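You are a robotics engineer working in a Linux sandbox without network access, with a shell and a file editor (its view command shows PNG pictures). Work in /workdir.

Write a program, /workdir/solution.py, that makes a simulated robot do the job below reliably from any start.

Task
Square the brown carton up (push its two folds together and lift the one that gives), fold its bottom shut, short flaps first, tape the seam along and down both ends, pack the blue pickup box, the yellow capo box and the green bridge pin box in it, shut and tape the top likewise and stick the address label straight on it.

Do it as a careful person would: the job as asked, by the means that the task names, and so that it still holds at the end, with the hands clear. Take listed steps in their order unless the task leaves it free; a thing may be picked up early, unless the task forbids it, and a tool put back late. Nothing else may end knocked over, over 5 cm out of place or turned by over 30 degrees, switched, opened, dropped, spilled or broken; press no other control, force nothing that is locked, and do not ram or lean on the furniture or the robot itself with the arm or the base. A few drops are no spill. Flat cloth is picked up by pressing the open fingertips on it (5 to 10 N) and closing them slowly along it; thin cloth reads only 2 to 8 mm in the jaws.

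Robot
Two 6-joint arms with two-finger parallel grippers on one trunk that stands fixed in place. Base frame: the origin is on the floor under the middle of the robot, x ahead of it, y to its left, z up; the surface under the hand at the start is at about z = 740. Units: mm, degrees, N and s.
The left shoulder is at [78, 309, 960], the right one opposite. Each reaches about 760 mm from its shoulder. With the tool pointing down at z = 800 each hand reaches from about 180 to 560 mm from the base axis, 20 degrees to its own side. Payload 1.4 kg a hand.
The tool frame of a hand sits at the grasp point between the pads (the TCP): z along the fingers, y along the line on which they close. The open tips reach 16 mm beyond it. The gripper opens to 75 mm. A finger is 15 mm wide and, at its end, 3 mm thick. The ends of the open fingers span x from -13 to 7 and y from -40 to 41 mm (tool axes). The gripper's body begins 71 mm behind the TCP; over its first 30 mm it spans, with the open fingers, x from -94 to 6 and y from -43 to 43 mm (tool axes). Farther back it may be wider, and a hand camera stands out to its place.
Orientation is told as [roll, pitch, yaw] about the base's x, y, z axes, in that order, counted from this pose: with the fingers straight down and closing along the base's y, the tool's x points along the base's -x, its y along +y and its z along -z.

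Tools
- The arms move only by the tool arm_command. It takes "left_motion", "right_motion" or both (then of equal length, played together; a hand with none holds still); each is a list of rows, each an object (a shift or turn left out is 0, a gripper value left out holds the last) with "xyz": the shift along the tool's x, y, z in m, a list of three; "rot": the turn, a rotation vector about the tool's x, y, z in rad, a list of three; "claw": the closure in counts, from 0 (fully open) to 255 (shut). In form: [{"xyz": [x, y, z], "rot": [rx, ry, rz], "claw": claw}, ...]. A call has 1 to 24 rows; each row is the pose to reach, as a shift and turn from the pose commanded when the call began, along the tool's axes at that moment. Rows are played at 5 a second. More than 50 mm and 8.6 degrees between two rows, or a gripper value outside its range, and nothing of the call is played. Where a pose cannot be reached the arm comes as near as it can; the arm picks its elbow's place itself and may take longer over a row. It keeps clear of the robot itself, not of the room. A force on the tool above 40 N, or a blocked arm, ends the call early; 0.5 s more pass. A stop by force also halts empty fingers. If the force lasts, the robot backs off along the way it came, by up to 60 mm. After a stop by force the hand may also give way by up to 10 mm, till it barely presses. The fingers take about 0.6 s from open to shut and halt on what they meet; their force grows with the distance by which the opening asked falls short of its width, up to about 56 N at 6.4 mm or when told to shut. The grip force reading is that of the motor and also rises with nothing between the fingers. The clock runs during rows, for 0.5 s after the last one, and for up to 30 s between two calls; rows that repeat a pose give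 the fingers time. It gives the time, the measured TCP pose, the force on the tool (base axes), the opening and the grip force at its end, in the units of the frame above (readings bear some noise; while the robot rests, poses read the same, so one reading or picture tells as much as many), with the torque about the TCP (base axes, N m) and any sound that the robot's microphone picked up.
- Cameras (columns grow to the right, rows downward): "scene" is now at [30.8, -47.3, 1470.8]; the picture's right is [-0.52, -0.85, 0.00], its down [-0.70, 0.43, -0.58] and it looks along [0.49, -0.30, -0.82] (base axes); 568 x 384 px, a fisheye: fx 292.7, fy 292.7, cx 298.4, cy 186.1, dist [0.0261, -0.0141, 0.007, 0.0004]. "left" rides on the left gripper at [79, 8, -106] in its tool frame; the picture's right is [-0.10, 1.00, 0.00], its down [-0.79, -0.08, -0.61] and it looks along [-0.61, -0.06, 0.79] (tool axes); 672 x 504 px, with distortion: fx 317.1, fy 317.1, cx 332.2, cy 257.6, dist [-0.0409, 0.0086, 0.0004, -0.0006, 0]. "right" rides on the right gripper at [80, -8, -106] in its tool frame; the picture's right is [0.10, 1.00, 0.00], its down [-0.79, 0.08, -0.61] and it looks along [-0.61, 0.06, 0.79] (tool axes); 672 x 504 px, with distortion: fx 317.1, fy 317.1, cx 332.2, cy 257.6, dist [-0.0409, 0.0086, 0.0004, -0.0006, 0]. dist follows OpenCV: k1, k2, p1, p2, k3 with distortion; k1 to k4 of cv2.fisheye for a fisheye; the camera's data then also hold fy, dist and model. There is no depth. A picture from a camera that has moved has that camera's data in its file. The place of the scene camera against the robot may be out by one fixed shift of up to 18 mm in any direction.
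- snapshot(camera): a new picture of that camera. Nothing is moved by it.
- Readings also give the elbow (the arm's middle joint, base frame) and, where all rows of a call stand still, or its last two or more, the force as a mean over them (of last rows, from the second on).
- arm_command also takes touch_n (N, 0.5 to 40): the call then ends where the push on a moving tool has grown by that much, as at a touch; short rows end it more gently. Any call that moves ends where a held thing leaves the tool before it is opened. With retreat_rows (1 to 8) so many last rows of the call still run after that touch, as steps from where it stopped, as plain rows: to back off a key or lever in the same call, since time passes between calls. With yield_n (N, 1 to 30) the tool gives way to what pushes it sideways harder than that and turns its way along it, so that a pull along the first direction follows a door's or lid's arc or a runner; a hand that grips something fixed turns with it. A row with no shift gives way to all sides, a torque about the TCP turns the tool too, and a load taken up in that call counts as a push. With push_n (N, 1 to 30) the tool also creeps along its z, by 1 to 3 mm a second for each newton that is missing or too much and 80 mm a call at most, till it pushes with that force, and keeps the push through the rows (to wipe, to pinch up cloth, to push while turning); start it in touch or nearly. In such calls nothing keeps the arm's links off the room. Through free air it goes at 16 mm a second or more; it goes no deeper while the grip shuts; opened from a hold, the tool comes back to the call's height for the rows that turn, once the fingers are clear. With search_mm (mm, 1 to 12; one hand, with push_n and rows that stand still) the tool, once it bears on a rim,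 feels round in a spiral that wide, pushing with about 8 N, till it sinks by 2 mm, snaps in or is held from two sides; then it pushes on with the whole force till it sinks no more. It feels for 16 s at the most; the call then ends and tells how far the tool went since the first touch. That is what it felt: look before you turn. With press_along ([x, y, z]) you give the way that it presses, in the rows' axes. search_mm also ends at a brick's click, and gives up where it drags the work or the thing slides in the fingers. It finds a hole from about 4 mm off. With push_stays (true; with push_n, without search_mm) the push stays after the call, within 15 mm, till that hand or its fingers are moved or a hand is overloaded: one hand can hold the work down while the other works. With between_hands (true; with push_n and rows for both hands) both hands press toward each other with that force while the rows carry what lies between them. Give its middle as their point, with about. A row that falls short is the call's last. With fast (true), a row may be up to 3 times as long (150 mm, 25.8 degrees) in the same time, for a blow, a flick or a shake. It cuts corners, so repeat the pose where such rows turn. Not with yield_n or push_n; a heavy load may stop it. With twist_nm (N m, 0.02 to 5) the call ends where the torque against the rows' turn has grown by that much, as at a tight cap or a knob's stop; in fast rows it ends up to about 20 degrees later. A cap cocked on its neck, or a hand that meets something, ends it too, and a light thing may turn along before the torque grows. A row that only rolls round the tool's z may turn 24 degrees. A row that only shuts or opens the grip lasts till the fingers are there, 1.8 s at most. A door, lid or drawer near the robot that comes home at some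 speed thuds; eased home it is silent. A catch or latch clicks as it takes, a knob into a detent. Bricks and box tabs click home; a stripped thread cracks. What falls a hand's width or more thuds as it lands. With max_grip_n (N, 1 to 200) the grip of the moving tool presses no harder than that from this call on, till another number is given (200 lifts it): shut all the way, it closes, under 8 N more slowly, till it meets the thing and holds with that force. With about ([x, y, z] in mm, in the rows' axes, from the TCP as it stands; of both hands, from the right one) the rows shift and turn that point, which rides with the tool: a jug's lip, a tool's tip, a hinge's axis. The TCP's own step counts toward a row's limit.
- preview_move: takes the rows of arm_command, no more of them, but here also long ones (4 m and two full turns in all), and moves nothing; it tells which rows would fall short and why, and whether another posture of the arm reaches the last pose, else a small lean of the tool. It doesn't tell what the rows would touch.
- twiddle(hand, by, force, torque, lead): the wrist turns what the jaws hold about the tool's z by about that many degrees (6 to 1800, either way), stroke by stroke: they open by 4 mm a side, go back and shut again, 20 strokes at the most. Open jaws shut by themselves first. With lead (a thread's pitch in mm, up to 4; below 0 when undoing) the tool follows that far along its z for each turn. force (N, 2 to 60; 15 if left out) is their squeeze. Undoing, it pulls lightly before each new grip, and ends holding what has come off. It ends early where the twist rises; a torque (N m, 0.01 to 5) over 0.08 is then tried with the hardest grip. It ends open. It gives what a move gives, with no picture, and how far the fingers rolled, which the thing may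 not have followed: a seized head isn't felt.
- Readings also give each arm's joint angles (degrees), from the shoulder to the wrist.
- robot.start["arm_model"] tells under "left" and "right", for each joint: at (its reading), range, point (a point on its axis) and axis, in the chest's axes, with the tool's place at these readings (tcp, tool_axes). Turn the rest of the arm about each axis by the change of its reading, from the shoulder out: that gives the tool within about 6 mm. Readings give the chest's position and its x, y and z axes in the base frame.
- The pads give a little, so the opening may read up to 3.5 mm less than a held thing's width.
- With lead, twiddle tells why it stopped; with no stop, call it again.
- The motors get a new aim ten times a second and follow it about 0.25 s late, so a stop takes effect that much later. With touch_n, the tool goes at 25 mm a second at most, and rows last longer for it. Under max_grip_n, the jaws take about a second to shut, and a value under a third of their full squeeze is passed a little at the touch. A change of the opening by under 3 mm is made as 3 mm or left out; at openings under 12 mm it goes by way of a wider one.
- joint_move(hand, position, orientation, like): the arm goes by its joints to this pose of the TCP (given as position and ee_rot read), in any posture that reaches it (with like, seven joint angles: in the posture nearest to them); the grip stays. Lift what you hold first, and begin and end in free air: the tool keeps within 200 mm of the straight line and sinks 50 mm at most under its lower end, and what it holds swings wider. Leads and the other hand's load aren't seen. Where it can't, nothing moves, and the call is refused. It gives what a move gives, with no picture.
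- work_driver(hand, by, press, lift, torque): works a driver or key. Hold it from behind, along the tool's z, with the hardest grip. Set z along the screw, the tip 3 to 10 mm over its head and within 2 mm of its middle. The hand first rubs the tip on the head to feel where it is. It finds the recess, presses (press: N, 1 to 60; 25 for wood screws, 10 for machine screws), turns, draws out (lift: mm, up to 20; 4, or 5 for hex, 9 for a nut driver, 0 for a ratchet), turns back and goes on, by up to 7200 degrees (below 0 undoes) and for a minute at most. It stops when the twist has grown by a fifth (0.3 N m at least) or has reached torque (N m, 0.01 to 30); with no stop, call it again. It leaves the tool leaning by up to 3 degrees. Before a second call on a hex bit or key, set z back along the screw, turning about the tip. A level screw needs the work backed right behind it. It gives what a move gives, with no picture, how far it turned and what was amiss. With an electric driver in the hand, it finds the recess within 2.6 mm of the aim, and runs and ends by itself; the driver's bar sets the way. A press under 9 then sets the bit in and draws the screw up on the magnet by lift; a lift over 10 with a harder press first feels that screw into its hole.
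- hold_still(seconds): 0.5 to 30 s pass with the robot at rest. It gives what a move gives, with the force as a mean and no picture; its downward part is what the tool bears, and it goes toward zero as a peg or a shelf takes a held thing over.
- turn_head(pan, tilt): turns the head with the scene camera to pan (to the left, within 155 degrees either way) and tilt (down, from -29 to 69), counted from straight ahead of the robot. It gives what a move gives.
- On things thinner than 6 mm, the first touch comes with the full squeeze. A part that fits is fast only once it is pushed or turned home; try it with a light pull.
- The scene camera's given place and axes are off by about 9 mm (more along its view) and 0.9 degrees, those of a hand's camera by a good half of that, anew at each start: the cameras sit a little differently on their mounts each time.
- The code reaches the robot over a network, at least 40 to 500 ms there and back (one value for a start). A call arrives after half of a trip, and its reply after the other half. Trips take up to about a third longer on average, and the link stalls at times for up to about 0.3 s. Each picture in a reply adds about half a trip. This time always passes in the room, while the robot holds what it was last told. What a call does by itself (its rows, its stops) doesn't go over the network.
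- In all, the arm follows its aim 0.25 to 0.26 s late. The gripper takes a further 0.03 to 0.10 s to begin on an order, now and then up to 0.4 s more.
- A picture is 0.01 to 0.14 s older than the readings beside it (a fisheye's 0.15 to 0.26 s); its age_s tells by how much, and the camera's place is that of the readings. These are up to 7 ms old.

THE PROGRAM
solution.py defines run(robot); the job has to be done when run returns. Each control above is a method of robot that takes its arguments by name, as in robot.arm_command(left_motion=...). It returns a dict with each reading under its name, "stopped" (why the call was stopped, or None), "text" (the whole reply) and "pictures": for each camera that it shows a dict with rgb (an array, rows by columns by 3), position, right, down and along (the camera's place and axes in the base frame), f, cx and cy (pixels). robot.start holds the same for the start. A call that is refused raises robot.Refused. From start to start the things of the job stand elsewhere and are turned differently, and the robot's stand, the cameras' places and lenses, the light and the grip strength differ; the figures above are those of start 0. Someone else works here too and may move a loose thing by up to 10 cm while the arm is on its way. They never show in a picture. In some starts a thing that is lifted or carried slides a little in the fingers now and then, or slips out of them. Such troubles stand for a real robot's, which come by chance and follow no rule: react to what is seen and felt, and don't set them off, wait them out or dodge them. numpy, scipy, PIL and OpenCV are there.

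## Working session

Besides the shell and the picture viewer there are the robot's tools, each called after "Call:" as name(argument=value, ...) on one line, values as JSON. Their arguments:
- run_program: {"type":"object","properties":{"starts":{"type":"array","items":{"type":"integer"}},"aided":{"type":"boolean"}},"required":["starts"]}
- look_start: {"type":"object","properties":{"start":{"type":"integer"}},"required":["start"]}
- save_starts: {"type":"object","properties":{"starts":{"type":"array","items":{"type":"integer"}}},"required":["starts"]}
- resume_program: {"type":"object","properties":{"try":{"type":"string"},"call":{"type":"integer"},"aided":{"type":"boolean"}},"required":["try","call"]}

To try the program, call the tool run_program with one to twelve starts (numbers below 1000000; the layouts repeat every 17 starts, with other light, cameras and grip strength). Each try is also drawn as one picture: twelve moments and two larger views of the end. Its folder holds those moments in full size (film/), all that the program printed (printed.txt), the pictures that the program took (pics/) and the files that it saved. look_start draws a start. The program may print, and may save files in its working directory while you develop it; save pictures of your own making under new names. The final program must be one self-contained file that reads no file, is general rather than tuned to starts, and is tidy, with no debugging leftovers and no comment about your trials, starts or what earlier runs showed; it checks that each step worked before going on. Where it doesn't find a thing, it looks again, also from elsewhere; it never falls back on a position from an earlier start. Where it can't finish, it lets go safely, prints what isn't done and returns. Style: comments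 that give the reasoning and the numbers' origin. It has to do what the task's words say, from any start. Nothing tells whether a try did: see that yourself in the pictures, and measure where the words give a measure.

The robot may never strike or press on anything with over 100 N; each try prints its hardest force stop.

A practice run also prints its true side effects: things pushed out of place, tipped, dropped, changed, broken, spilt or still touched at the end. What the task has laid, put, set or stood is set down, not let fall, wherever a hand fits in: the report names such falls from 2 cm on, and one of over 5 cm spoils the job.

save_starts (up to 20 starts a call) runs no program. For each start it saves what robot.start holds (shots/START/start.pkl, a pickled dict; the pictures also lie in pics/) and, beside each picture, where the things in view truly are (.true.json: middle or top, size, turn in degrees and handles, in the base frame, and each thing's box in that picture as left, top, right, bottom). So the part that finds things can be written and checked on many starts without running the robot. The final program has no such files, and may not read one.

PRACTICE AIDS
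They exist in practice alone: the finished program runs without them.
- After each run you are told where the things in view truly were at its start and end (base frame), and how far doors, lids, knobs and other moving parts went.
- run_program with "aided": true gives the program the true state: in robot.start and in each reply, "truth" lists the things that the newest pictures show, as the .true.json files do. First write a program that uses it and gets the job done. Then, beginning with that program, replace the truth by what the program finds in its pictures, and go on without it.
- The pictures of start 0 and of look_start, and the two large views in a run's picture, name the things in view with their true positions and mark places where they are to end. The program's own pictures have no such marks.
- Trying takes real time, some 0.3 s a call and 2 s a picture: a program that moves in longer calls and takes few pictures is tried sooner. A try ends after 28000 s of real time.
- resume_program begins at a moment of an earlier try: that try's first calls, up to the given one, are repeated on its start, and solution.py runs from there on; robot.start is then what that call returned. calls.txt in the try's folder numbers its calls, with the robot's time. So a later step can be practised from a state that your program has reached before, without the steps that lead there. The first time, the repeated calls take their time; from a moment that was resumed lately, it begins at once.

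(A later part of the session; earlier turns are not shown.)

```bash
cd /workdir && cat src/d_carton.py src/d_gun.py src/d_things.py; cat dev/devlib.py dev/off.py dev/b.py
```

```text
# ------------------------------------------------------------------ the carton

CARD = 3.5
LONG, WIDE, TALL = 220.0, 150.0, 101.5      # inside; the folds hinge at the inner faces
FLAP = 74.7
FACE = (TALL + CARD) / 2    # from the middle to a shut end
LEG = 55.0                  # the tape runs so far down the ends; the leaflet shows about 50 mm


class Carton:
    """The carton in its own axes: x along its length to the right, y from its bottom to its top.

    Its origin is the middle of the front wall's inner face, and z points from there into it.
    square is the angle of the folds: 0 when flat, 90 when squared up.
    """
    SIDES = ("front", "right", "back", "left")

    def __init__(self, p, R, square, flaps=None):
        self.p, self.R, self.square = np.array(p, float), R, square
        self.flaps = dict(flaps or {(side, end): 0.0 for side in self.SIDES for end in (-1, 1)})

    def at(self, x=0.0, y=0.0, z=0.0):
        return self.p + self.R @ [x, y, z]

    @property
    def middle(self):
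        return self.at(x=WIDE / 2 * cosd(self.square), z=WIDE / 2 * sind(self.square))

    def moved(self, middle, R):
        return Carton(middle - R @ self.R.T @ (self.middle - self.p), R, self.square, self.flaps)

    def folded(self, square, fixed="front"):
        """The carton with its folds at another angle, and one long wall where it was."""
        shift = self.wall(fixed).p - Carton(self.p, self.R, square).wall(fixed).p
        return Carton(self.p + shift, self.R, square, self.flaps)

    def bent(self, flaps):
        return Carton(self.p, self.R, self.square, {**self.flaps, **flaps})

    @property
    def upper_end(self):
        return 1 if self.R[2, 1] > 0 else -1

    @property
    def way(self):
        """The direction of the seams, to the left."""
        return self.R[:, 0] * np.sign(self.R[1, 0])

    @property
    def near_side(self):
        return "front" if self.R[0, 2] > 0 else "back"

    @property
    def far_side(self):
        return "back" if self.R[0, 2] > 0 else "front"

    def wall(self, side):
        """A wall as a block: x along it, y to the top, z inward."""
        c, s = WIDE * cosd(self.square), WIDE * sind(self.square)
        x, z, angle, length = {"front": (0, 0, 0, LONG), "back": (c, s, 180, LONG),
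                               "right": (c / 2 + LONG / 2, s / 2, self.square, WIDE),
                               "left": (c / 2 - LONG / 2, s / 2, self.square + 180, WIDE)}[side]
        R = self.R @ rot_y(-angle)
        return Block(self.at(x=x, z=z) - CARD / 2 * R[:, 2], R, [length, TALL, CARD])

    def flap(self, side, end, angle=None):
        """A flap (end -1: at the bottom, 1: at the top) as a block in the axes of its wall."""
        wall = self.wall(side)
        R = wall.R @ rot_x(end * (self.flaps[side, end] if angle is None else angle))
        hinge = wall.at(y=end * (TALL / 2 - (0 if side in ("front", "back") else CARD)))    # short ones lie deeper
        return Block(hinge + end * FLAP / 2 * R[:, 1], R, [2 * wall.half[0] - 2 * CARD, FLAP, CARD])

    def blocks(self, without=()):
        return [self.wall(side) for side in self.SIDES] + [self.flap(*key) for key in self.flaps if key not in without]

    @property
    def lowest(self):
        return min(block.p[2] - abs(block.R[2]) @ block.half for block in self.blocks())

    def set_down(self, middle, R):
        """The carton standing on the table with these axes, its middle over the given point."""
        carton = self.moved(middle, R)
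        return carton.moved(middle + (TABLE - carton.lowest) * Z, R)

    def way_to(self, goal, steps):
        """The carton as it turns and shifts evenly to the goal, always on the table."""
        poses = (Pose(self.middle, self.R).toward(Pose(goal.middle, goal.R), t) for t in np.linspace(0, 1, steps + 1))
        return [self.set_down(pose.p, pose.R) for pose in poses]


# ---------------------------------------------------------------- the tape gun
# Its axes: the origin in the middle of the roller, x from the handle toward the head, y toward the
# blade, z along the roller to the open side, which is up where it lies.

ROLLER = 12.0
ROLL, ROLL_RADIUS = np.array([-102.5, 60.3, 0]), 52.5
HANDLE = np.array([-182.0, 32, -5])
SLANT = 10.0
GUN_WEIGHT, GUN_MIDDLE = 4.2, np.array([-120.0, 45, 0])
GUN_BALLS = np.array([[*ROLL[:2] + 28 * np.array([cosd(a), sind(a)]), 0, 28] for a in range(0, 360, 45)] +
                     [[-x, 32, 0, 15] for x in (160, 190, 250, 285)] + [[-45, 22, z, 14] for z in (-16, 14)] +
                     [[0, 0, z, 9] for z in (-18, 16)])


def gun_in_tool(slant):
    """The gun's pose in the frame of the tool that holds it, the camera toward its head."""
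    R = (rot_z(180) @ rpy(0, slant, 0)).T
    return Pose(-R @ HANDLE, R)


def wielding(held, roller, R):
    """The tool's pose for a pose of the gun."""
    tool = R @ held.R.T
    return Pose(roller - tool @ held.p, tool)


def gun_axes(way, lean):
    """The gun upright on its way, the blade behind, the handle leaning ahead."""
    x, y = -sind(lean) * way - cosd(lean) * Z, -cosd(lean) * way + sind(lean) * Z
    return np.column_stack([x, y, np.cross(x, y)])


def on_seam(carton, s):
    """The roller's middle, and the way that it presses, s mm along the tape from the middle of the seam."""
    way = carton.way
    flat, arc = LONG / 2 + CARD, np.pi / 2 * ROLLER
    bend = np.sign(s) * np.clip(90 * (abs(s) - flat) / arc, 0, 90)
    out = cosd(bend) * Z + sind(bend) * way
    return carton.middle + np.clip(s, -flat, flat) * way + (FACE - max(0, abs(s) - flat - arc)) * Z + ROLLER * out, -out


def gun_blocks(gun):
    """Blocks round the handle, the roll and the head of the lying gun."""
    return [Block(gun.p + gun.R @ [x, y, 1], gun.R @ rot_z(angle), size) for x, y, angle, size in (
        (-231, 32, 0, [126, 30, 40]), (-111, 65, 0, [88, 88, 58]), (-41, 15, -25, [115, 40, 58]))]


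# ------------------------------------------------------------ finding the things
# Each finder returns what it found, or None. near is where the thing was last; without it, or if the
# thing is no longer there, the whole of the area is searched.

BOXES = {"blue pickup box": (100, 52, 36), "yellow capo box": (95, 48, 28), "green bridge pin box": (70, 42, 26)}
LABEL, LABEL_HEIGHT = (76, 114, 0.2), 75.0
AREA = ((170, -750), (760, 350))    # what the arms reach of the table
SURE = 0.6      # a fit is believed if this share of its rim is seen; true ones have 0.8 or more, false ones 0.4


def yaw_of(R):
    return atan2d(R[1, 0], R[0, 0])


def find_box(views, name, others, near=None, floor=TABLE):
    """A box standing on any of its faces, with x along its length and z up."""
    paint, size = name.split()[0], BOXES[name]

    def place(sides, starts, rise=2.0):
        def model(x):
            return [Block([x[0], x[1], floor + sides[2] / 2 + x[3]], rot_z(x[2]), sides)]
        x, share = best_fit(model, ([*start, 0] for start in starts), [6, 6, 6, rise], views, [paint], others, 7)
        DEV.note('box', name, sides, x, round(share, 2))  #dev
        return share, model(x)[0] if share else None

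    best = place(2 * near.half, [[*near.p[:2], yaw_of(near.R)]]) if near else (0, None)
    for i, j, k in ((0, 1, 2), (0, 2, 1), (1, 2, 0)):
        if best[0] < 0.75:
            sides = (size[i], size[j], size[k])
            plan = [Block([0, 0, floor + sides[2] / 2], np.eye(3), sides)]
            starts = candidates(views, paint, plan, *AREA, np.arange(0, 180, 12), others, 3)
            best = max(best, place(sides, starts), key=lambda found: found[0])
    return best[1] if best[0] > SURE else None


def gun_marks(gun):
    """What the fits know of the gun: the top of its roll, hub, knob and roller, and the handle."""
    def at(x, y, z):
        return gun.p + gun.R @ [x, y, z]
    return [Disc(at(*ROLL[:2], 24), gun.R, 53), Disc(at(*ROLL[:2], 24.5), gun.R, 37), Disc(at(*ROLL[:2], 28.5), gun.R, 13.8),
            Disc(at(1, 0, 24.5), gun.R, ROLLER), Block(at(-228, 33, 0), gun.R, [130, 21, 29])]


GUN_PAINTS = ["card", "red", "red", "dark", "red"]


def find_gun(views, others, near=None):
    """The gun lying on its plate."""
    def lying(x):
        return Pose(np.array([x[0], x[1], TABLE + 28 + x[3]]) - rot_z(x[2]) @ ROLL, rot_z(x[2]))

    def starts():
        if near:
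            yield [*(near.p + near.R @ ROLL)[:2], yaw_of(near.R), 0]
        red = [Block([0, 0, TABLE + 45], np.eye(3), [62, 62, 1]), Block([-126, -27, 0], np.eye(3), [130, 24, 1])]
        for start in candidates(views, "red", red, *AREA, np.arange(-180, 180, 8), others, 3):
            yield [*start, 0]

    x, share = best_fit(lambda x: gun_marks(lying(x)), starts(), [7, 7, 4, 2], views, GUN_PAINTS, others, 7, 0.7)
    DEV.note('gun', x, round(share, 2))  #dev
    return lying(x) if share > SURE else None


def find_label(views, others, near=None):
    """The label on its feeder, with y pointing away from its free end."""
    def model(x):
        return [Block([x[0], x[1], TABLE + LABEL_HEIGHT + x[3]], rot_z(x[2]), LABEL)]

    def starts():
        if near:
            yield [*near.p[:2], yaw_of(near.R), 0]
        for start in candidates(views, "white", model([0, 0, 0, 0]), (420, -150), AREA[1], np.arange(-150, -29, 8), others, 3):
            yield [*start, 0]

    x, share = best_fit(model, starts(), [6, 6, 5, 2], views, ["white"], others, 7)
    DEV.note('label', x, round(share, 2))  #dev
    return model(x)[0] if share > SURE + 0.1 else None


def feeder_under(label):
    return Block(label.at(y=27, z=-LABEL_HEIGHT / 2), label.R, [120, 118, LABEL_HEIGHT])


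def find_leaflet(spots, views):
    """The leaflet behind the carton. Its plane, leaning back by 27 degrees, holds most of the raised spots."""
    spots = spots[(spots[:, 2] > TABLE + 20) & (spots[:, 0] > 400) & (spots[:, 1] < 250) & (spots[:, 1] > -650)]
    best = (0, None, None)
    for yaw in np.arange(-120, -60, 1.0):
        depth = spots @ rot_z(yaw) @ rot_x(-27)[:, 1]
        on = abs(depth - depth[:, None]) < 4
        best = max(best, (on.sum(1).max(), yaw, spots[on[on.sum(1).argmax()]]), key=lambda found: found[0])
    _, yaw, on = best
    across, depth = np.median(on @ rot_z(yaw) @ rot_x(-27), 0)[:2]

    def model(x):
        R = rot_z(yaw) @ rot_x(-27)
        middle = R @ [across + x[0], depth + x[1], (TABLE + 133 - depth * R[2, 1]) / R[2, 2]]
        return [Block(middle, rot_z(x[2]) @ R, [420, 2, 297])]

    x, share = best_fit(model, ([shift, 0, 0] for shift in (40, 80, 0, 120)), [20, 3, 2], views, ["white"], step=25, ample=0.6)
    DEV.note('leaflet', x, round(share, 2))  #dev
    return model(x)[0]


def find_station(views, others):
    """x of the table's front edge and y of the station's left border, from the blue mat beyond that border."""
    blue, cells = from_above(views, "blue mat", TABLE, (130, -50), (620, 500), others)
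    along = np.median(blue[cells[:, 0, 0] > 400], 0)
    j = 5 + np.argmax([np.minimum(along[j:j + 5], 0.6).mean() - along[:j].max() - along[j - 5:j].mean() for j in range(5, len(along) - 5)])
    strip = blue[:, j + 1:j + 5].mean(1)
    i = np.argmax(np.convolve(strip, np.ones(6) / 6, "valid") > 0.4)
    return cells[i, 0, 0] - 12, cells[0, j, 1] - 10


import os, time, warnings
warnings.simplefilter('ignore')
np.set_printoptions(precision=1, suppress=True, linewidth=200)
class Dev:
    """development hooks: logging, state saving for resume"""
    def __init__(s):
        s.f = open('log.txt', 'w', buffering=1) if os.path.exists('.link') else None
        s.n = 0; s.truth = {}; s.states = {}; s.pics = []; s.keep = False; s.t0 = time.time(); s.quiet = False
    def note(s, *a): print(*a, file=s.f)
    def hook(s, robot):
        dev = s
        class Proxy:
            start = robot.start; Refused = robot.Refused
            def __getattr__(p, name):
                def g(**kw):
                    dev.n += 1; r = getattr(robot, name)(**kw); dev.eat(r); return r
                return g
        s.eat(robot.start); return Proxy()
    def eat(s, r):
        for t in r.get('truth', []): s.truth[t['name']] = dict(t, n=s.n)
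    def moved(s, b, paths):
        r = b.reply
        if r['stopped']: s.note(s.n, 'STOP', r['stopped'], [l for l in r['text'].split('\n') if ':' not in l[:30] or 'short' in l][:3])
        extra = [l for l in r['text'].split('\n') if any(w in l for w in ('sound', 'heard', 'short', 'clear of'))]
        if extra: s.note(s.n, 'TEXT', extra)
        if not s.quiet:
            for a in paths: s.note(s.n, a.name[0], 'goal', a.goal.p, 'err', a.pose.p - a.goal.p, turn_of(a.pose.R @ a.goal.R.T), 'F', a.goal.force, r[a.name + '_contact_force'], 'w', a.width)
        s.save(b)
    def save(s, b):
        s.states[s.n] = pickle.dumps(dict(head=b.head, truth=s.truth, extra=getattr(s, 'extra', None), arms=[{k: (('P', v.__dict__) if isinstance(v, Pose) else v) for k, v in a.__dict__.items()} for a in b.arms]))
        pickle.dump(s.states, open('states.pkl', 'wb'))
    def restore(s, b):
        if RESUME is None: return False
        import base64
        s.n = RESUME[0]; d = pickle.loads(base64.b64decode(RESUME[1])); b.head = d['head']; s.truth = {**d['truth'], **s.truth}; s.extra = d['extra']
        for a, v in zip(b.arms, d['arms']):
            for k, x in v.items(): setattr(a, k, Pose(**x[1]) if isinstance(x, tuple) and isinstance(x[0], str) else x)
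        return True
    def looked(s, b, cam, r):
        c = r['pictures'][cam]; k = 1 if cam == 'scene' else -1
        cv2.imwrite(f'v{s.n:03d}{cam[0]}.jpg', c['rgb'][::k, ::k, ::-1], [1, 93])
        d = dict(c); d['rgb'] = cv2.imencode('.png', c['rgb'])[1]
        pickle.dump(dict(n=s.n, cam=cam, pic=d, reply={k: v for k, v in b.reply.items() if k not in ('pictures', 'truth', 'text')}, truth=r.get('truth'),
                         cal=([(a.offset, a.shift, a.camera) for a in b.arms], b.head)), open(f'p{s.n:03d}.pkl', 'wb'))
    def chose(s, what, e, score):
        if e == -np.inf: return s.note('choose', what, 'NONE')
        shape, st, ans = s.best; txt = ''
        if e < 0.5:
            k = int(np.argmin([ease(shape, [x]) for x in st])); txt = f'station {k}/{len(st)} ' + why(st[k][1], shape, st[k][0])
        s.note('choose', what, round(e, 2), round(score, 2), [x for x in ans if np.isscalar(x)] if isinstance(ans, tuple) else '', txt)
    def state(s, what=''):
        o = []
        for n, t in s.truth.items():
            if t['n'] < s.n - 2: continue
            if n == 'brown carton': o.insert(0, f"C{t['centre']} y{t['yaw']} t{t['tilt']}")
            elif n.startswith('brown carton') and 'now' in t: o.append(''.join(w[0] for w in n.split()[2:]).upper() + f"={t['now']:.0f}")
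        s.note('   ', s.n, what, ' '.join(o[:1] + sorted(o[1:])))
def why(obs,shape,pose):
    points, radii, want = shape.spheres(pose)
    out = abs((points - obs.p[:, None]) @ obs.R) - obs.half[:, None]
    gap = (np.linalg.norm(np.maximum(out, 0), axis=2) + np.minimum(out.max(2), 0))-radii-want
    b,k=np.unravel_index(gap.argmin(),gap.shape)
    o=''
    if obs.other:
        for t in (False,True):
            p=shape.spheres(pose,t)[0]; m,r,_=obs.other[t]; d=cdist(p,m)-r-radii[:,None]
            if t: d=np.where(np.maximum(radii[:,None],r)>34,d,999)
            i,j=np.unravel_index(d.argmin(),d.shape); o+=f' other{int(t)} {d.min():.0f} ({shape.balls[i,:3] if i<len(shape.balls) else i-len(shape.balls)} r{r[j]:.0f} at {m[j].round()})'
    return o+f" room {shape.arm.room(pose):.0f} q {shape.arm.joints_for(pose).round()} gap {gap.min():.1f} block {b} {obs.p[b]} ball {shape.balls[k] if k<len(shape.balls) else k-len(shape.balls)}"
RESUME = None
DEV = Dev()
CAL11 = dict(left=([-0.15, 0.24, 0.18, 1.57, -0.64, -1.6], [3.6, -3.4, 0]), right=([0.29, -0.44, 0.44, 2.22, 1.09, -1.27], [8.06, -1.5, 0]))
def true_things(job):
    T = DEV.truth
    for n in ('blue pickup box', 'yellow capo box', 'green bridge pin box', 'label feeder', 'red tape gun'):
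        if n in T: job.things[n] = [Block(T[n]['centre'], rot_z(T[n]['yaw']), T[n]['size'])]
    if 'red tape gun' in T: true_gun(job); job.things['red tape gun'] = gun_blocks(job.gun)
def dev_job(robot):
    job = Job(DEV.hook(robot)); b = job.body
    if not DEV.restore(b):
        for a in b.arms: a.offset, a.shift = map(np.array, CAL11[a.name])
        b.start_afresh()
        b.take(b.robot.turn_head(pan=-15, tilt=55))
        b.play({a: a.swing(a.goal, stowed(a)) for a in b.arms}); b.look('scene')
        DEV.truth.update({'red tape gun': dict(centre=[420, -524, 769], size=[307, 125, 58], yaw=2, n=0), 'label feeder': dict(centre=[610, 99, 777], size=[120, 118, 75], yaw=-85, n=0)})
    job.front = 190; true_things(job); job.things['leaflet'] = [leaflet_block([677, -207], -87)]
    return job
def true_carton(job, like):
    """the carton as the truth has it (hinge pivots give the axes)"""
    job.body.look('scene'); T = DEV.truth; c = T['brown carton']
    fresh = {k[13:]: t for k, t in T.items() if k.startswith('brown carton ') and t['n'] >= DEV.n - 1}
    a = next((t['now'] if k != 'back wall' else 180 - t['now'] for k, t in fresh.items() if k.endswith('wall')), like.square)
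    flaps = {**like.flaps, **{(k.split()[0], 1 if 'top' in k else -1): t['now'] for k, t in fresh.items() if k.endswith('flap')}}
    def model(x): return Carton(x[:3], turn(x[3:]) @ like.R, a, flaps)
    def res(x):
        m = model(x); r = [m.wall('front').p - c['centre']] if c['n'] >= DEV.n - 1 else []
        for k, t in fresh.items():
            if k.endswith('wall'): r.append(m.wall(k.split()[0]).p - t['centre'])
            elif k.endswith('flap'): r.append(m.flap(k.split()[0], 1 if 'top' in k else -1).p - t['centre'])
        return np.r_[np.ravel(r), x[3:] * 1e-3]
    s = least_squares(res, np.r_[like.p, 0, 0, 0]); m = model(s.x); m.miss = abs(s.fun).max(); return m
def say(what, m):
    m.miss = getattr(m, "miss", 0)
    DEV.note('   ', DEV.n, what, 'mid', m.middle, 'u', (m.R[:, 0] * 100).round(), 'v', (m.R[:, 1] * 100).round(), 'sq', round(m.square), 'low', round(m.lowest - TABLE, 1),
             ' '.join(f"{k[0][0].upper()}{'BT'[k[1] > 0]}{v:.0f}" for k, v in m.flaps.items() if abs(v) > 1.5), '' if m.miss < 3 else f'miss {m.miss:.0f}')
def true_gun(job):
    t = DEV.truth['red tape gun']; R = rot_z(t['yaw']); job.gun = Pose(np.array(t['centre']) + R @ [141.5, -50.3, -1], R)
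def gun_note(job, what=''):
    job.body.look('scene'); t = DEV.truth.get('red tape gun'); R = job.right.pose
    if not t or t['n'] < DEV.n: return DEV.note('   ', DEV.n, what, 'gun unseen')
    G = Pose(R.p + R.R @ job.held.p, R.R @ job.held.R)
    c = G.p + G.R @ [-141.5, 50.3, 1]; h = G.p + G.R @ [-235, 32, 1]
    DEV.note('   ', DEV.n, what, 'gun true-model (gun axes): centre', (t['centre'] - c) @ G.R, 'handle', (t['handles'][0] - h) @ G.R, 'tilt', t['tilt'], round(np.degrees(np.arccos(G.R[2, 2]))), 'w', job.right.width, job.body.reply['right_grip_force'])
def leaflet_block(c, yaw):
    R = rot_z(yaw); return Block(np.r_[c[:2], 873] + R @ [0, -29, 0], R @ rot_x(-27), [420, 4, 297])
def overlay(scale=2, most=3, pad=25):
    """crops of the last fit: green = matched, red = not; big = rim"""
    outlines, own, ok, sd = DEV.fitted; ims = []; k = 0; order = np.argsort([-len(o.block) for o in outlines])[:most]
    for i, o in enumerate(outlines):
        good = ok[k:k + len(o.block)]; k += len(o.block)
        if i not in order: continue
        lo = np.maximum(o.pixels.min(0) - pad, 0).astype(int); hi = (o.pixels.max(0) + pad).astype(int)
        im = o.view.rgb[lo[1]:hi[1], lo[0]:hi[0]]; s = min(440 / im.shape[1], 330 / im.shape[0]); im = cv2.resize(im, None, fx=s, fy=s, interpolation=cv2.INTER_CUBIC)
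        for p, g, r in zip((o.pixels - lo + .5) * s - .5, good, o.rim): cv2.circle(im, tuple((p * 16).astype(int)), 24 if r else 10, (0, 255, 0) if g else (255, 0, 0), -1, cv2.LINE_AA, 4)
        if o.view.arm: im = im[::-1, ::-1]
        t = np.zeros((330, 440, 3), np.uint8); t[:im.shape[0], :im.shape[1]] = im[:330, :440]; ims.append(t)
    return np.hstack(ims + [np.zeros((330, 440, 3), np.uint8)] * (most - len(ims)))[..., ::-1]
# offline helper: from off import *  (library + loaders of saved pictures)
import glob,sys
exec(''.join(open(f).read() for f in sorted(glob.glob('/workdir/src/*.py')))+open('/workdir/dev/devlib.py').read())
class Fake:
    def __init__(s,reply): s.start=reply
def recs(run): return [pickle.load(open(f,'rb')) for f in sorted(glob.glob(f'/workdir/runs/{run}/p[0-9]*.pkl'))]
def view_of(d,b=None,cal=False):
    b=b or Body(Fake(d['reply'])); b.take(d['reply'])
    if cal:
        for a,c in zip(b.arms,d['cal'][0]): a.offset,a.shift,a.camera=c
        b.head=d['cal'][1]
    p=dict(d['pic']); p['rgb']=cv2.imdecode(p['rgb'],1); return View(p,b,d['cam'])
class Dry:
    """a robot that goes exactly where it is told"""
    class Refused(Exception): pass
    def __init__(s,reply):
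        s.start=s.r=dict(reply,stopped=None,text='',pictures={}); s.rows=0
        s.pose={h:Pose(reply[h+'_position'],rpy(*reply[h+'_ee_rot'])) for h in('left','right')}
    def arm_command(s,**k):
        s.r=dict(s.r)
        for h in s.pose:
            if h+'_motion' in k:
                m=k[h+'_motion'][-1]; P=s.pose[h]; P=s.pose[h]=Pose(P.p+P.R@m['xyz']*1000,P.R@turn(np.degrees(m['rot']))); n=len(k[h+'_motion'])
                s.r[h+'_position']=P.p; s.r[h+'_ee_rot']=Rotation.from_matrix(P.R@np.diag([-1.,1,-1])).as_euler('xyz',degrees=True)
                if 'claw' in m: s.r[h+'_grip_width']=75*(1-m['claw']/255)
        s.rows+=n; return s.r
def dry_job(run='030_start11'):
    DEV.truth=pickle.load(open(f'/workdir/runs/{run}/truth.pkl','rb')); DEV.quiet=True; DEV.save=lambda b:None
    job=Job(Dry(recs(run)[0]['reply'])); true_things(job); c=DEV.truth['brown carton']
    job.carton=Carton([*c['centre'][:2],743.5],rot_z(c['yaw']),2); job.check=lambda w:None; job.body.settle=lambda *a,**k:None
    job.things['leaflet']=[Block(job.carton.at(0,290,130),job.carton.R@rot_x(-20),[380,10,280])]
    return job
def survey(n): return f'030_start{n}' if n in (0,1,2,3,4,5,10,11) else f'064_start{n}'
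def layout(n): return pickle.load(open(f'/workdir/runs/{survey(n)}/truth.pkl','rb'))
_cal={}
def surveyed(n):
    """body and calibrated survey views of layout n"""
    if not _cal: [_cal.update(pickle.load(open(f'/workdir/tmp/cal{k}.pkl','rb'))) for k in (0,1)]
    rs=recs(survey(n)); b=Body(Fake(rs[0]['reply'])); views=[view_of(dict(d,cal=_cal[n]['cal']),b,True) for d in rs]
    for v,(p,R) in zip(views,_cal[n]['poses']): v.p,v.R=p,R
    return b,views,_cal[n]['spots']
# b.py [run call] < experiment : build solution.py from src/*.py + dev hooks + the experiment on stdin
import sys,pickle,glob,base64
lib=''.join(open(f).read() for f in sorted(glob.glob('/workdir/src/*.py')))+open('/workdir/dev/devlib.py').read()
if len(sys.argv)>2:
    h=pickle.load(open(f'/workdir/runs/{sys.argv[1]}/states.pkl','rb')); n=int(sys.argv[2])
    lib=lib.replace('RESUME = None',f'RESUME = ({n}, {base64.b64encode(h[n])!r})')
open('/workdir/solution.py','w').write(lib+sys.stdin.read())
```

```bash
cd /workdir && sed -n 1,330p src/e_job.py
```

```text
# --------------------------------------------------------------------- the job

def stowed(arm):
    """A pose beside the trunk, from which the arm hides nothing of the table."""
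    return Pose([90, -560 * arm.side, 950], rpy(0, 0, -120 if arm.side > 0 else 85))


def ready(arm):
    """A pose high above the arm's own side of the table."""
    return Pose([290, -420 * arm.side, 1050], rpy(0, -15, -25 * arm.side))


def leaning(toward, by, camera):
    """Tool axes with the fingers leaning from straight down, and the camera on the given side."""
    return axes(sind(by) * unit(toward) - cosd(by) * Z, np.asarray(camera, float))


def touching(spot, inward, R):
    """The pose at which the foremost edge of the shut fingertips meets a face at this spot."""
    return tip_at(spot - (abs(inward @ R[:, :2]) @ [7.5, 3]) * inward, R)


def pinching(arm, flap, end, slant, along, depth, back=0):
    """The pose at which a hand holds a long flap: coming from its own side, slanted to the flap's edge."""
    inward, u = -end * flap.R[:, 1], flap.R[:, 0] * arm.side * np.sign(flap.R[1, 0])
    return Pose(flap.p - (along + 10 * back) * u + (depth - FLAP / 2 - back * (depth + 22)) * inward,
                axes(cosd(slant) * u + sind(slant) * inward, cosd(slant) * inward - sind(slant) * u))


def taking(box, pitch, roll, flip, along=0):
    """The pose at which a hand holds a box across its width, by its upper 13 mm, so far toward the camera's side."""
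    return tip_at(box.at(-along * cosd(flip), z=box.half[2] - 13), box.R @ rot_z(flip) @ rpy(roll, pitch, 0))


def box_balls(box, tool):
    """Balls round a box, in the frame of the tool that holds it."""
    inner = np.array(list(itertools.product((-1, 0, 1), (-1, 1), (-1, 1)))) * (box.half - 8)
    return np.column_stack([(box.p + inner @ box.R.T - tool.p) @ tool.R, np.full(len(inner), 10)])


class Job:
    def __init__(self, robot):
        self.body = Body(robot)
        self.left, self.right = self.body.arms
        self.carton, self.weight = None, 1.0
        self.things = {}        # name: blocks of what else stands on the table

    def other(self, arm):
        return self.left if arm is self.right else self.right

    def shape(self, arm, width=None):
        return Shape(arm, arm.width if width is None else width, arm.load)

    def around(self, carton=None, without=(), other=None):
        """The obstacles: the things, the carton (as it is, or as given) and maybe another arm."""
        blocks = [b for name, some in self.things.items() if name not in without for b in some]
        return Obstacles(blocks + (carton or self.carton).blocks(without), other)

    def travel(self, goals, widths=None, exact=True):
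        """Takes arms by free ways to their goals, one after the other."""
        for arm, goal in goals.items():
            other = self.other(arm)
            shape = self.shape(arm, max((widths or {}).get(arm, 0), arm.width))
            if arm is next(iter(goals)) and len(goals) > 1 and Obstacles([], (self.shape(other), other.goal)).spare(shape, goal) < -3:
                self.travel({other: ready(other)}, exact=False)
            arm.trim = np.zeros(6)
            rows = route(shape, self.around(other=(self.shape(other), other.goal)), arm.goal, goal)
            if not self.body.play({arm: rows + rows[-1:]}, widths):
                raise Trouble(f"the {arm.name} arm met something on its way")
        if exact:
            self.body.settle(*goals)

    # ---------------------------------------------------------------- squaring

    def square_up(self, shift=85.0):
        body, left, right, flat = self.body, self.left, self.right, self.carton
        u = flat.R[:, 0]

        def at(angle):
            """The carton on its way up; it is pushed to the right to make room for the left hand."""
            return Carton(flat.p + u * shift * np.clip((angle - 88) / 4, 0, 1), flat.R, angle)

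        def hold(angle, force, y, roll, R):
            # The left fingers lean toward the carton, so that only their lowest edge meets the fold:
            # on the upper layer, a push would hold the carton shut.
            late, raised = np.clip((angle - 88) / 4, 0, 1), np.clip((angle - 65) / 20, 0, 1)
            tip = at(angle).at(-LONG / 2 - 4 - 2 * raised, y, 3 - CARD + 18 * raised)
            return tip_at(tip, R @ rpy(-roll - late * (57 - roll), 0, 0)).pushing(force * u - np.clip((60 - angle) / 3, 0, 7) * Z, tip)

        def lead(angle, force, y, R):
            # The fold lies against the side of the right fingers, 18 mm up, where they are 10 mm from
            # their middle; from 110 degrees on, their tip bears on the wall.
            depth = np.clip(angle / 5, 4, 18)
            out = CARD + 3 + depth * max(0.385, -cosd(angle) / sind(angle))
            tip = at(angle).at(LONG / 2 + WIDE * cosd(angle) + out, y, WIDE * sind(angle) - depth)
            along = unit(at(angle).at(-LONG / 2, y) - tip) - np.clip((angle - 100) / 50, 0, 1) * Z
            return tip_at(tip, R).pushing(force * unit(along), tip)

        near = {a: self.around(at(a)) for a in (2, 46, 88, 92, 135)}
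        options = []
        for y, roll, pitch, yaw in itertools.product((0, -25, 25, -42, 42), (43, 37, 31), (0, 10, 20), (0, 12, -12)):
            way = (y, roll, flat.R @ rot_z(90 + yaw) @ rot_y(-pitch))
            stations = [(hold(2, 0, *way).shifted(-8 * u + 30 * Z), near[2]), (hold(2, 30, *way), near[88]),
                        (hold(92, 6, *way), near[92])]
            options.append((abs(y) / 300 + pitch / 100 + abs(yaw) / 100 + (43 - roll) / 40,
                            self.shape(left, 0), stations, way))
        by_left = best_of(options, "hold the left fold")
        options = []
        for pitch, yaw in itertools.product((0, 15, 28, -12), (0, 15, -15)):
            way = (by_left[0], flat.R @ rot_z(90 + yaw) @ rpy(0, -pitch, 0))
            stations = [(lead(a, f, *way), near[a]) for a, f in ((2, 30), (46, 10), (88, 5), (92, 5), (135, 8))]
            options.append((abs(pitch) / 100 + abs(yaw) / 100, self.shape(right, 0), stations, way))
        by_right = best_of(options, "lead the right fold")

        def push(*steps, speed=40):
            body.play({left: [hold(a, f * (0.7 if a > 40 else 1), *by_left) for a, f in steps],
                       right: [lead(a, f, *by_right) for a, f in steps]})

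        def ramp(a, b, n):
            return np.linspace(a, b, n + 1)[1:]

        foot, fold = hold(2, 0, *by_left).pushing(7 * Z), lead(2, 0, *by_right)
        foot = Pose(foot.p, foot.R)
        self.travel({left: foot.shifted(-9 * u + 30 * Z), right: fold.shifted(10 * u + 30 * Z)}, {left: 0, right: 0}, False)
        body.move({left: foot.shifted(-8 * u + 3 * Z), right: fold.shifted(10 * u + 2 * Z)}, speed=30)
        body.settle(left, right, within=2)
        body.move({left: foot.shifted(-2 * Z).pushing(2 * u), right: lead(2, 2, *by_right)}, speed=15)
        def span():
            return np.linalg.norm(np.subtract(*(arm.pose.p + TIP * arm.pose.R[:, 2] for arm in body.arms)))

        push(*ramp((2, 2), (2, 10), 4), *ramp((2, 10), (11, 13), 5), (11, 13), (11, 13))
        flat_span = span()
        for force in (28, 33, 36):
            push(*ramp((11, 13), (13, force), 7), (13, force), (13, force), *ramp((13, force), (24, 18), 4),
                 *ramp((24, 18), (36, 13), 5), (36, 13))
            DEV.note(force, round(span() - flat_span, 1)); self.check('f')  #dev
            if span() < flat_span - 11:     # open to 36 degrees, the folds are 17 mm nearer
                break
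            push(*ramp((36, 13), (11, 13), 9))
        else:
            raise Trouble("the carton does not open")
        push(*ramp((36, 13), (54, 6), 6), *ramp((54, 6), (88, 3), 12), *ramp((88, 3), (92, 3), 9))
        self.check('90')  #dev
        push(*ramp((92, 3), (120, 4), 10))
        self.check('120')  #dev
        push(*ramp((120, 4), (137, 6), 7))
        self.check('137')  #dev
        push(*ramp((137, 6), (137, 10), 4))
        self.check('137+')  #dev
        push(*ramp((137, 10), (132, 3), 4), *ramp((132, 3), (92, 0), 10))
        body.move({left: left.goal.shifted(-25 * u + 15 * Z), right: right.goal.shifted(40 * u + 10 * Z)}, speed=60)
        self.check('released')  #dev
        self.carton = at(92).folded(85)

    # ---------------------------------------------------------------- turning

    def slide(self, goal):
        """Moves the lying carton over the table between the fingertips, low down, where they don't skew it."""
        body, first = self.body, self.carton
        way, sense = first.way_to(goal, 12), np.sign(turn_of(goal.R @ first.R.T)[2])
        near = [(carton, self.around(carton)) for carton in way[::4]]

        def press(arm, carton, gap, lean, aside, follow):
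            wall = carton.wall(arm.name)
            spot = wall.at(x=np.sign(wall.R[2, 0]) * (32 - WIDE / 2), z=-CARD / 2) + 32 * sense * arm.side * np.cross(Z, carton.R[:, 0])
            u = rot_z(aside) @ (follow * carton.R[:, 0] + (1 - follow) * way[6].R[:, 0])
            return touching(spot, wall.R[:, 2], leaning(-arm.side * u, lean, np.cross(u, Z))).shifted(-gap * wall.R[:, 2])

        hows = {}
        for arm in body.arms:
            shape = self.shape(arm, 0)
            hows[arm] = best_of([(abs(how[0] - 32) / 60 + abs(how[1]) / 100 + (1 - how[2]) / 10, shape,
                                  [(press(arm, carton, 0, *how), around) for carton, around in near] +
                                  [(press(arm, carton, 15, *how), around) for carton, around in (near[0], near[-1])], how)
                                 for how in itertools.product((26, 32, 40, 50), (0, 15, -15, 30, -30), (1, 0.5, 0))], "slide the carton")
        self.travel({arm: press(arm, first, 15, *how) for arm, how in hows.items()}, dict.fromkeys(hows, 0))
        body.move({arm: press(arm, first, -5, *how) for arm, how in hows.items()}, speed=30)
        self.check('held')  #dev
        body.play({arm: [press(arm, carton, -5, *how).pushing(1.5 * carton.wall(arm.name).R[:, 2]) for carton in way + way[-1:]]
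                   for arm, how in hows.items()})
        body.move({arm: press(arm, goal, 15, *how) for arm, how in hows.items()}, speed=40)
        self.check('slid'); say('   plan', goal)  #dev
        self.carton = goal

    def stand_up(self, goal, ahead=25):
        """Takes the lying carton by the upper flap of its near end, and rolls it onto the goal.

        The flap's crease would not bear the carton, so its far edge stays on the table all the way.
        """
        body, arm, end, first = self.body, self.left, goal.upper_end, self.carton
        key = ("back" if first.R[2, 2] > 0 else "front", end)
        way = first.way_to(goal, 24)
        bends = np.interp(range(25), (0, 16, 24), (ahead, ahead, 0))
        near = [(carton, bend, self.around(carton, without=[key])) for carton, bend in zip(way[::4], bends[::4])]

        def grasp(carton, bend, back, slant, along, depth):
            flap, u = carton.flap(*key, -bend), carton.R[:, 0]
            inward = -end * flap.R[:, 1]
            return Pose(flap.p + along * u + (depth - FLAP / 2 - back * (depth + 22)) * inward - back * 10 * u,
                        axes(cosd(slant) * u + sind(slant) * inward, inward))

        def entry(back, *how):
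            return Pose(grasp(first, 0, back, *how).p, grasp(first, ahead, back, *how).R)

        shape = self.shape(arm, 30)
        how = best_of([(abs(how[1] + 20) / 150 + (18 - how[2]) / 30 + abs(how[0] - 30) / 60, shape,
                        [(entry(1, *how), near[0][2]), (entry(0, *how), near[0][2]), (grasp(goal, 0, 1, *how), near[-1][2])] +
                        [(grasp(carton, bend, 0, *how), around) for carton, bend, around in near], how)
                       for how in itertools.product((22, 30, 40, 50), (0, -20, -40), (18, 12))], "hold a flap")
        self.travel({arm: entry(1, *how)}, {arm: 40})
        body.move({arm: entry(0, *how)}, speed=50)
        self.check('in')  #dev
        body.move({arm: grasp(first, ahead, 0, *how)}, speed=30, widths={arm: 0})
        body.grip({arm: 0})
        self.check('gripped')  #dev
        DEV.note('width', arm.width)  #dev
        for k in range(1, 25, 4):
            body.play({arm: [grasp(carton, bend, 0, *how).pushing(Z) for carton, bend in zip(way[k:k + 4], bends[k:])]})
            self.check('turn'); say('   plan', way[k + 3]); DEV.note('       ', arm.pose.p - arm.goal.p, turn_of(arm.pose.R @ arm.goal.R.T))  #dev
        body.move({arm: grasp(goal, 0, 0, *how)})
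        body.grip({arm: 24})
        body.move({arm: grasp(goal, 0, 1, *how)}, speed=60)
        self.check('let go')  #dev
        self.carton = goal

    # ---------------------------------------------------------------- folding

    def hold_flap(self, arm, goal, alongs, other=None):
        """Takes the upright near flap in the jaws, so that the hand also has room with the carton at the goal.

        Returns the hand's pose as a function of the carton and of how far (0 to 1) it has backed off.
        """
        key, shape = (goal.near_side, goal.upper_end), self.shape(arm, 30)
        places = [(self.carton, self.around(without=[key])), (goal, self.around(goal, [key], other))]
        how = best_of([(abs(how[0] - 45) / 100 + abs(alongs[0] - how[1]) / 60, shape,
                        [(pinching(arm, carton.flap(*key), key[1], *how, back), around)
                         for carton, around in places for back in (0, 1)], how)
                       for how in itertools.product((22, 30, 38, 45, 55, 65, 78, 90), alongs, (18,))], "hold a flap")

        def grasp(carton, back=0):
            return pinching(arm, carton.flap(*key), key[1], *how, back)

        self.travel({arm: grasp(self.carton, 1)}, {arm: 34})
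        self.body.move({arm: grasp(self.carton)}, speed=60)
        self.body.grip({arm: 0})
        return grasp

    def fold_short(self, arm):
        """Folds the short flap on this arm's side, while the other hand holds the near long flap."""
        body, carton, other = self.body, self.carton, self.other(arm)
        end, inward, holding, held = carton.upper_end, -arm.side * carton.R[:, 0], other.goal, carton.near_side
        near = -carton.wall(held).R[:, 2]

        def bent(angle):
            return carton.folded(np.interp(angle, (0, 25), (carton.square, 89)), held).bent({(arm.name, end): angle})

        def on_flap(angle, force, lean, pitch, spin):
            flap, late = bent(angle).flap(arm.name, end), np.interp(angle, (55, 100), (0, 1))
            lean = np.interp(angle, (100, 140), (lean, 0.7 * lean))
            R = axes(np.tan(np.radians([lean, pitch])) @ [inward, -near] - Z, near) @ rot_z(-late * spin * arm.side)
            beside = max(11 + np.tan(np.radians(pitch)) * (FLAP + 4 - 62 * cosd(angle)),
                         np.interp(angle + 12 * arm.side, (45, 100, 120, 150), (0, 90, 90, 65)))
            spot = flap.at(x=np.sign(flap.R[:, 0] @ near) * (WIDE / 2 - beside), y=end * (62 - FLAP / 2), z=-CARD / 2)
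            return touching(spot, flap.R[:, 2], R).pushing(force * flap.R[:, 2], spot)

        shape = self.shape(arm, 0)
        around = {a: self.around(bent(max(a, 0)), other=(self.shape(other), holding)) for a in (-18, 15, 45, 70, 90, 115, 130, 147)}
        how = best_of([(abs(how[0] - 15) / 60 + how[1] / 30 + abs(how[2] - 90) / 200, shape,
                        [(on_flap(a, 5 * (a > 0), *how), room) for a, room in around.items()], how)
                       for how in itertools.product((5, 15, 25, 30, 35), (0, 4, 8, 12, 18, 24), (90, 70, 110))], "fold a short flap")

        def push(poses):
            body.play({arm: poses, other: [holding.pushing(-pose.force * [1, 1, 0], pose.p) for pose in poses]})

        def note(what):  #dev
            self.check(what); f = self.seen.flap(arm.name, end); tip = arm.pose.p + 16 * arm.pose.R[:, 2]  #dev
            DEV.note('      ', *[(a.pose.p - a.goal.p) for a in body.arms], 'F', arm.force_at(tip) @ f.R, 'tip', (tip - f.p) @ f.R)  #dev
        self.travel({arm: on_flap(-18, 0, *how)}, {arm: 0})
        push([on_flap(a, np.interp(a, (0, 35), (1, 5.5)), *how) for a in np.arange(-14, 47, 5)])
        note('46')  #dev
        push([on_flap(a, 5, *how) for a in np.arange(50, 99, 4)])
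        note('98')  #dev
        push([on_flap(102, 5, *how).pushing(n * carton.R[:, 0] * np.sign(near @ np.cross(Z, carton.R[:, 0]))) for n in (1, 2, 2, 0, -2, -2, 0, 2, 2, 1)])
        note('wiggled')  #dev
        push([on_flap(a, 5, *how) for a in (*range(105, 150, 5), 148, 148)])
        note('148')  #dev
        push([on_flap(a, np.interp(a, (80, 145), (0, 4)), *how) for a in range(140, 60, -10)])
        body.move({arm: arm.goal.shifted(30 * Z)})
        self.check('released')  #dev
        self.carton = bent(85)

    def crease(self, side):
        """Squeezes a folded short flap against its wall, so that it stays down by itself.

        A crease keeps about half of its greatest bend. The jaws stand astride the wall, so the carton
        feels no push.
        """
        body, arm, carton, end = self.body, self.right, self.carton, self.carton.upper_end
        wall, key = carton.wall(side), (side, end)
        far = wall.R[:, 0] * np.sign(wall.R[0, 0])
        hinge = carton.flap(*key, 0).at(y=-end * FLAP / 2)

        def astride(depth, gap, width, lean, across):
            tip = hinge + across * far - depth * Z + (width / 2 - CARD / 2 - gap) * wall.R[:, 2]
            return tip_at(tip, leaning(far, lean, -far))

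        shape, around = self.shape(arm, 52), self.around(without=[key])
        how = best_of([(how[0] / 100 + abs(how[1]) / 200, shape,
                        [(astride(depth, 5, 52, *how), around) for depth in (-50, 30)] + [(astride(30, 0, 10, *how), around)], how)
                       for how in itertools.product((0, 8, 16, 24), range(-30, 31, 10))], "crease a flap")
        self.travel({arm: astride(-50, 6, 52, *how)}, {arm: 52})
        body.move({arm: [astride(depth, 6, 52, *how).pushing(-force * Z) for depth, force in ((-25, 0), (0, 7), (15, 7), (30, 6))]}, speed=35)
        def note(what):  #dev
            self.check(what); tip = arm.pose.p + 16 * arm.pose.R[:, 2]  #dev
            DEV.note('      ', arm.pose.p - arm.goal.p, 'F', arm.force_at(tip), 'tip', (tip - self.seen.flap(*key, 0).at(y=-end * FLAP / 2)) @ wall.R, arm.width)  #dev
        note('down')  #dev
        for width, force in ((36, 4), (14, 3)):
            body.move({arm: astride(30, 0, width, *how).pushing(-force * Z)}, speed=20, widths={arm: width})
            note('pinch')  #dev
        body.move({arm: astride(30, 6, 52, *how).pushing(-2 * Z)}, speed=40, widths={arm: 52})
        body.move({arm: astride(-40, 6, 52, *how)}, speed=60)
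        note('creased')  #dev
        self.carton = carton.bent({key: 88})

    def fold_long(self, side, goal):
        """Takes a long flap by its left corner and rolls it down; then slides the carton by it to the goal.

        The crease yields at 0.5 N m, which would tip the carton over. Pressed down with 8 N, 6 cm
```

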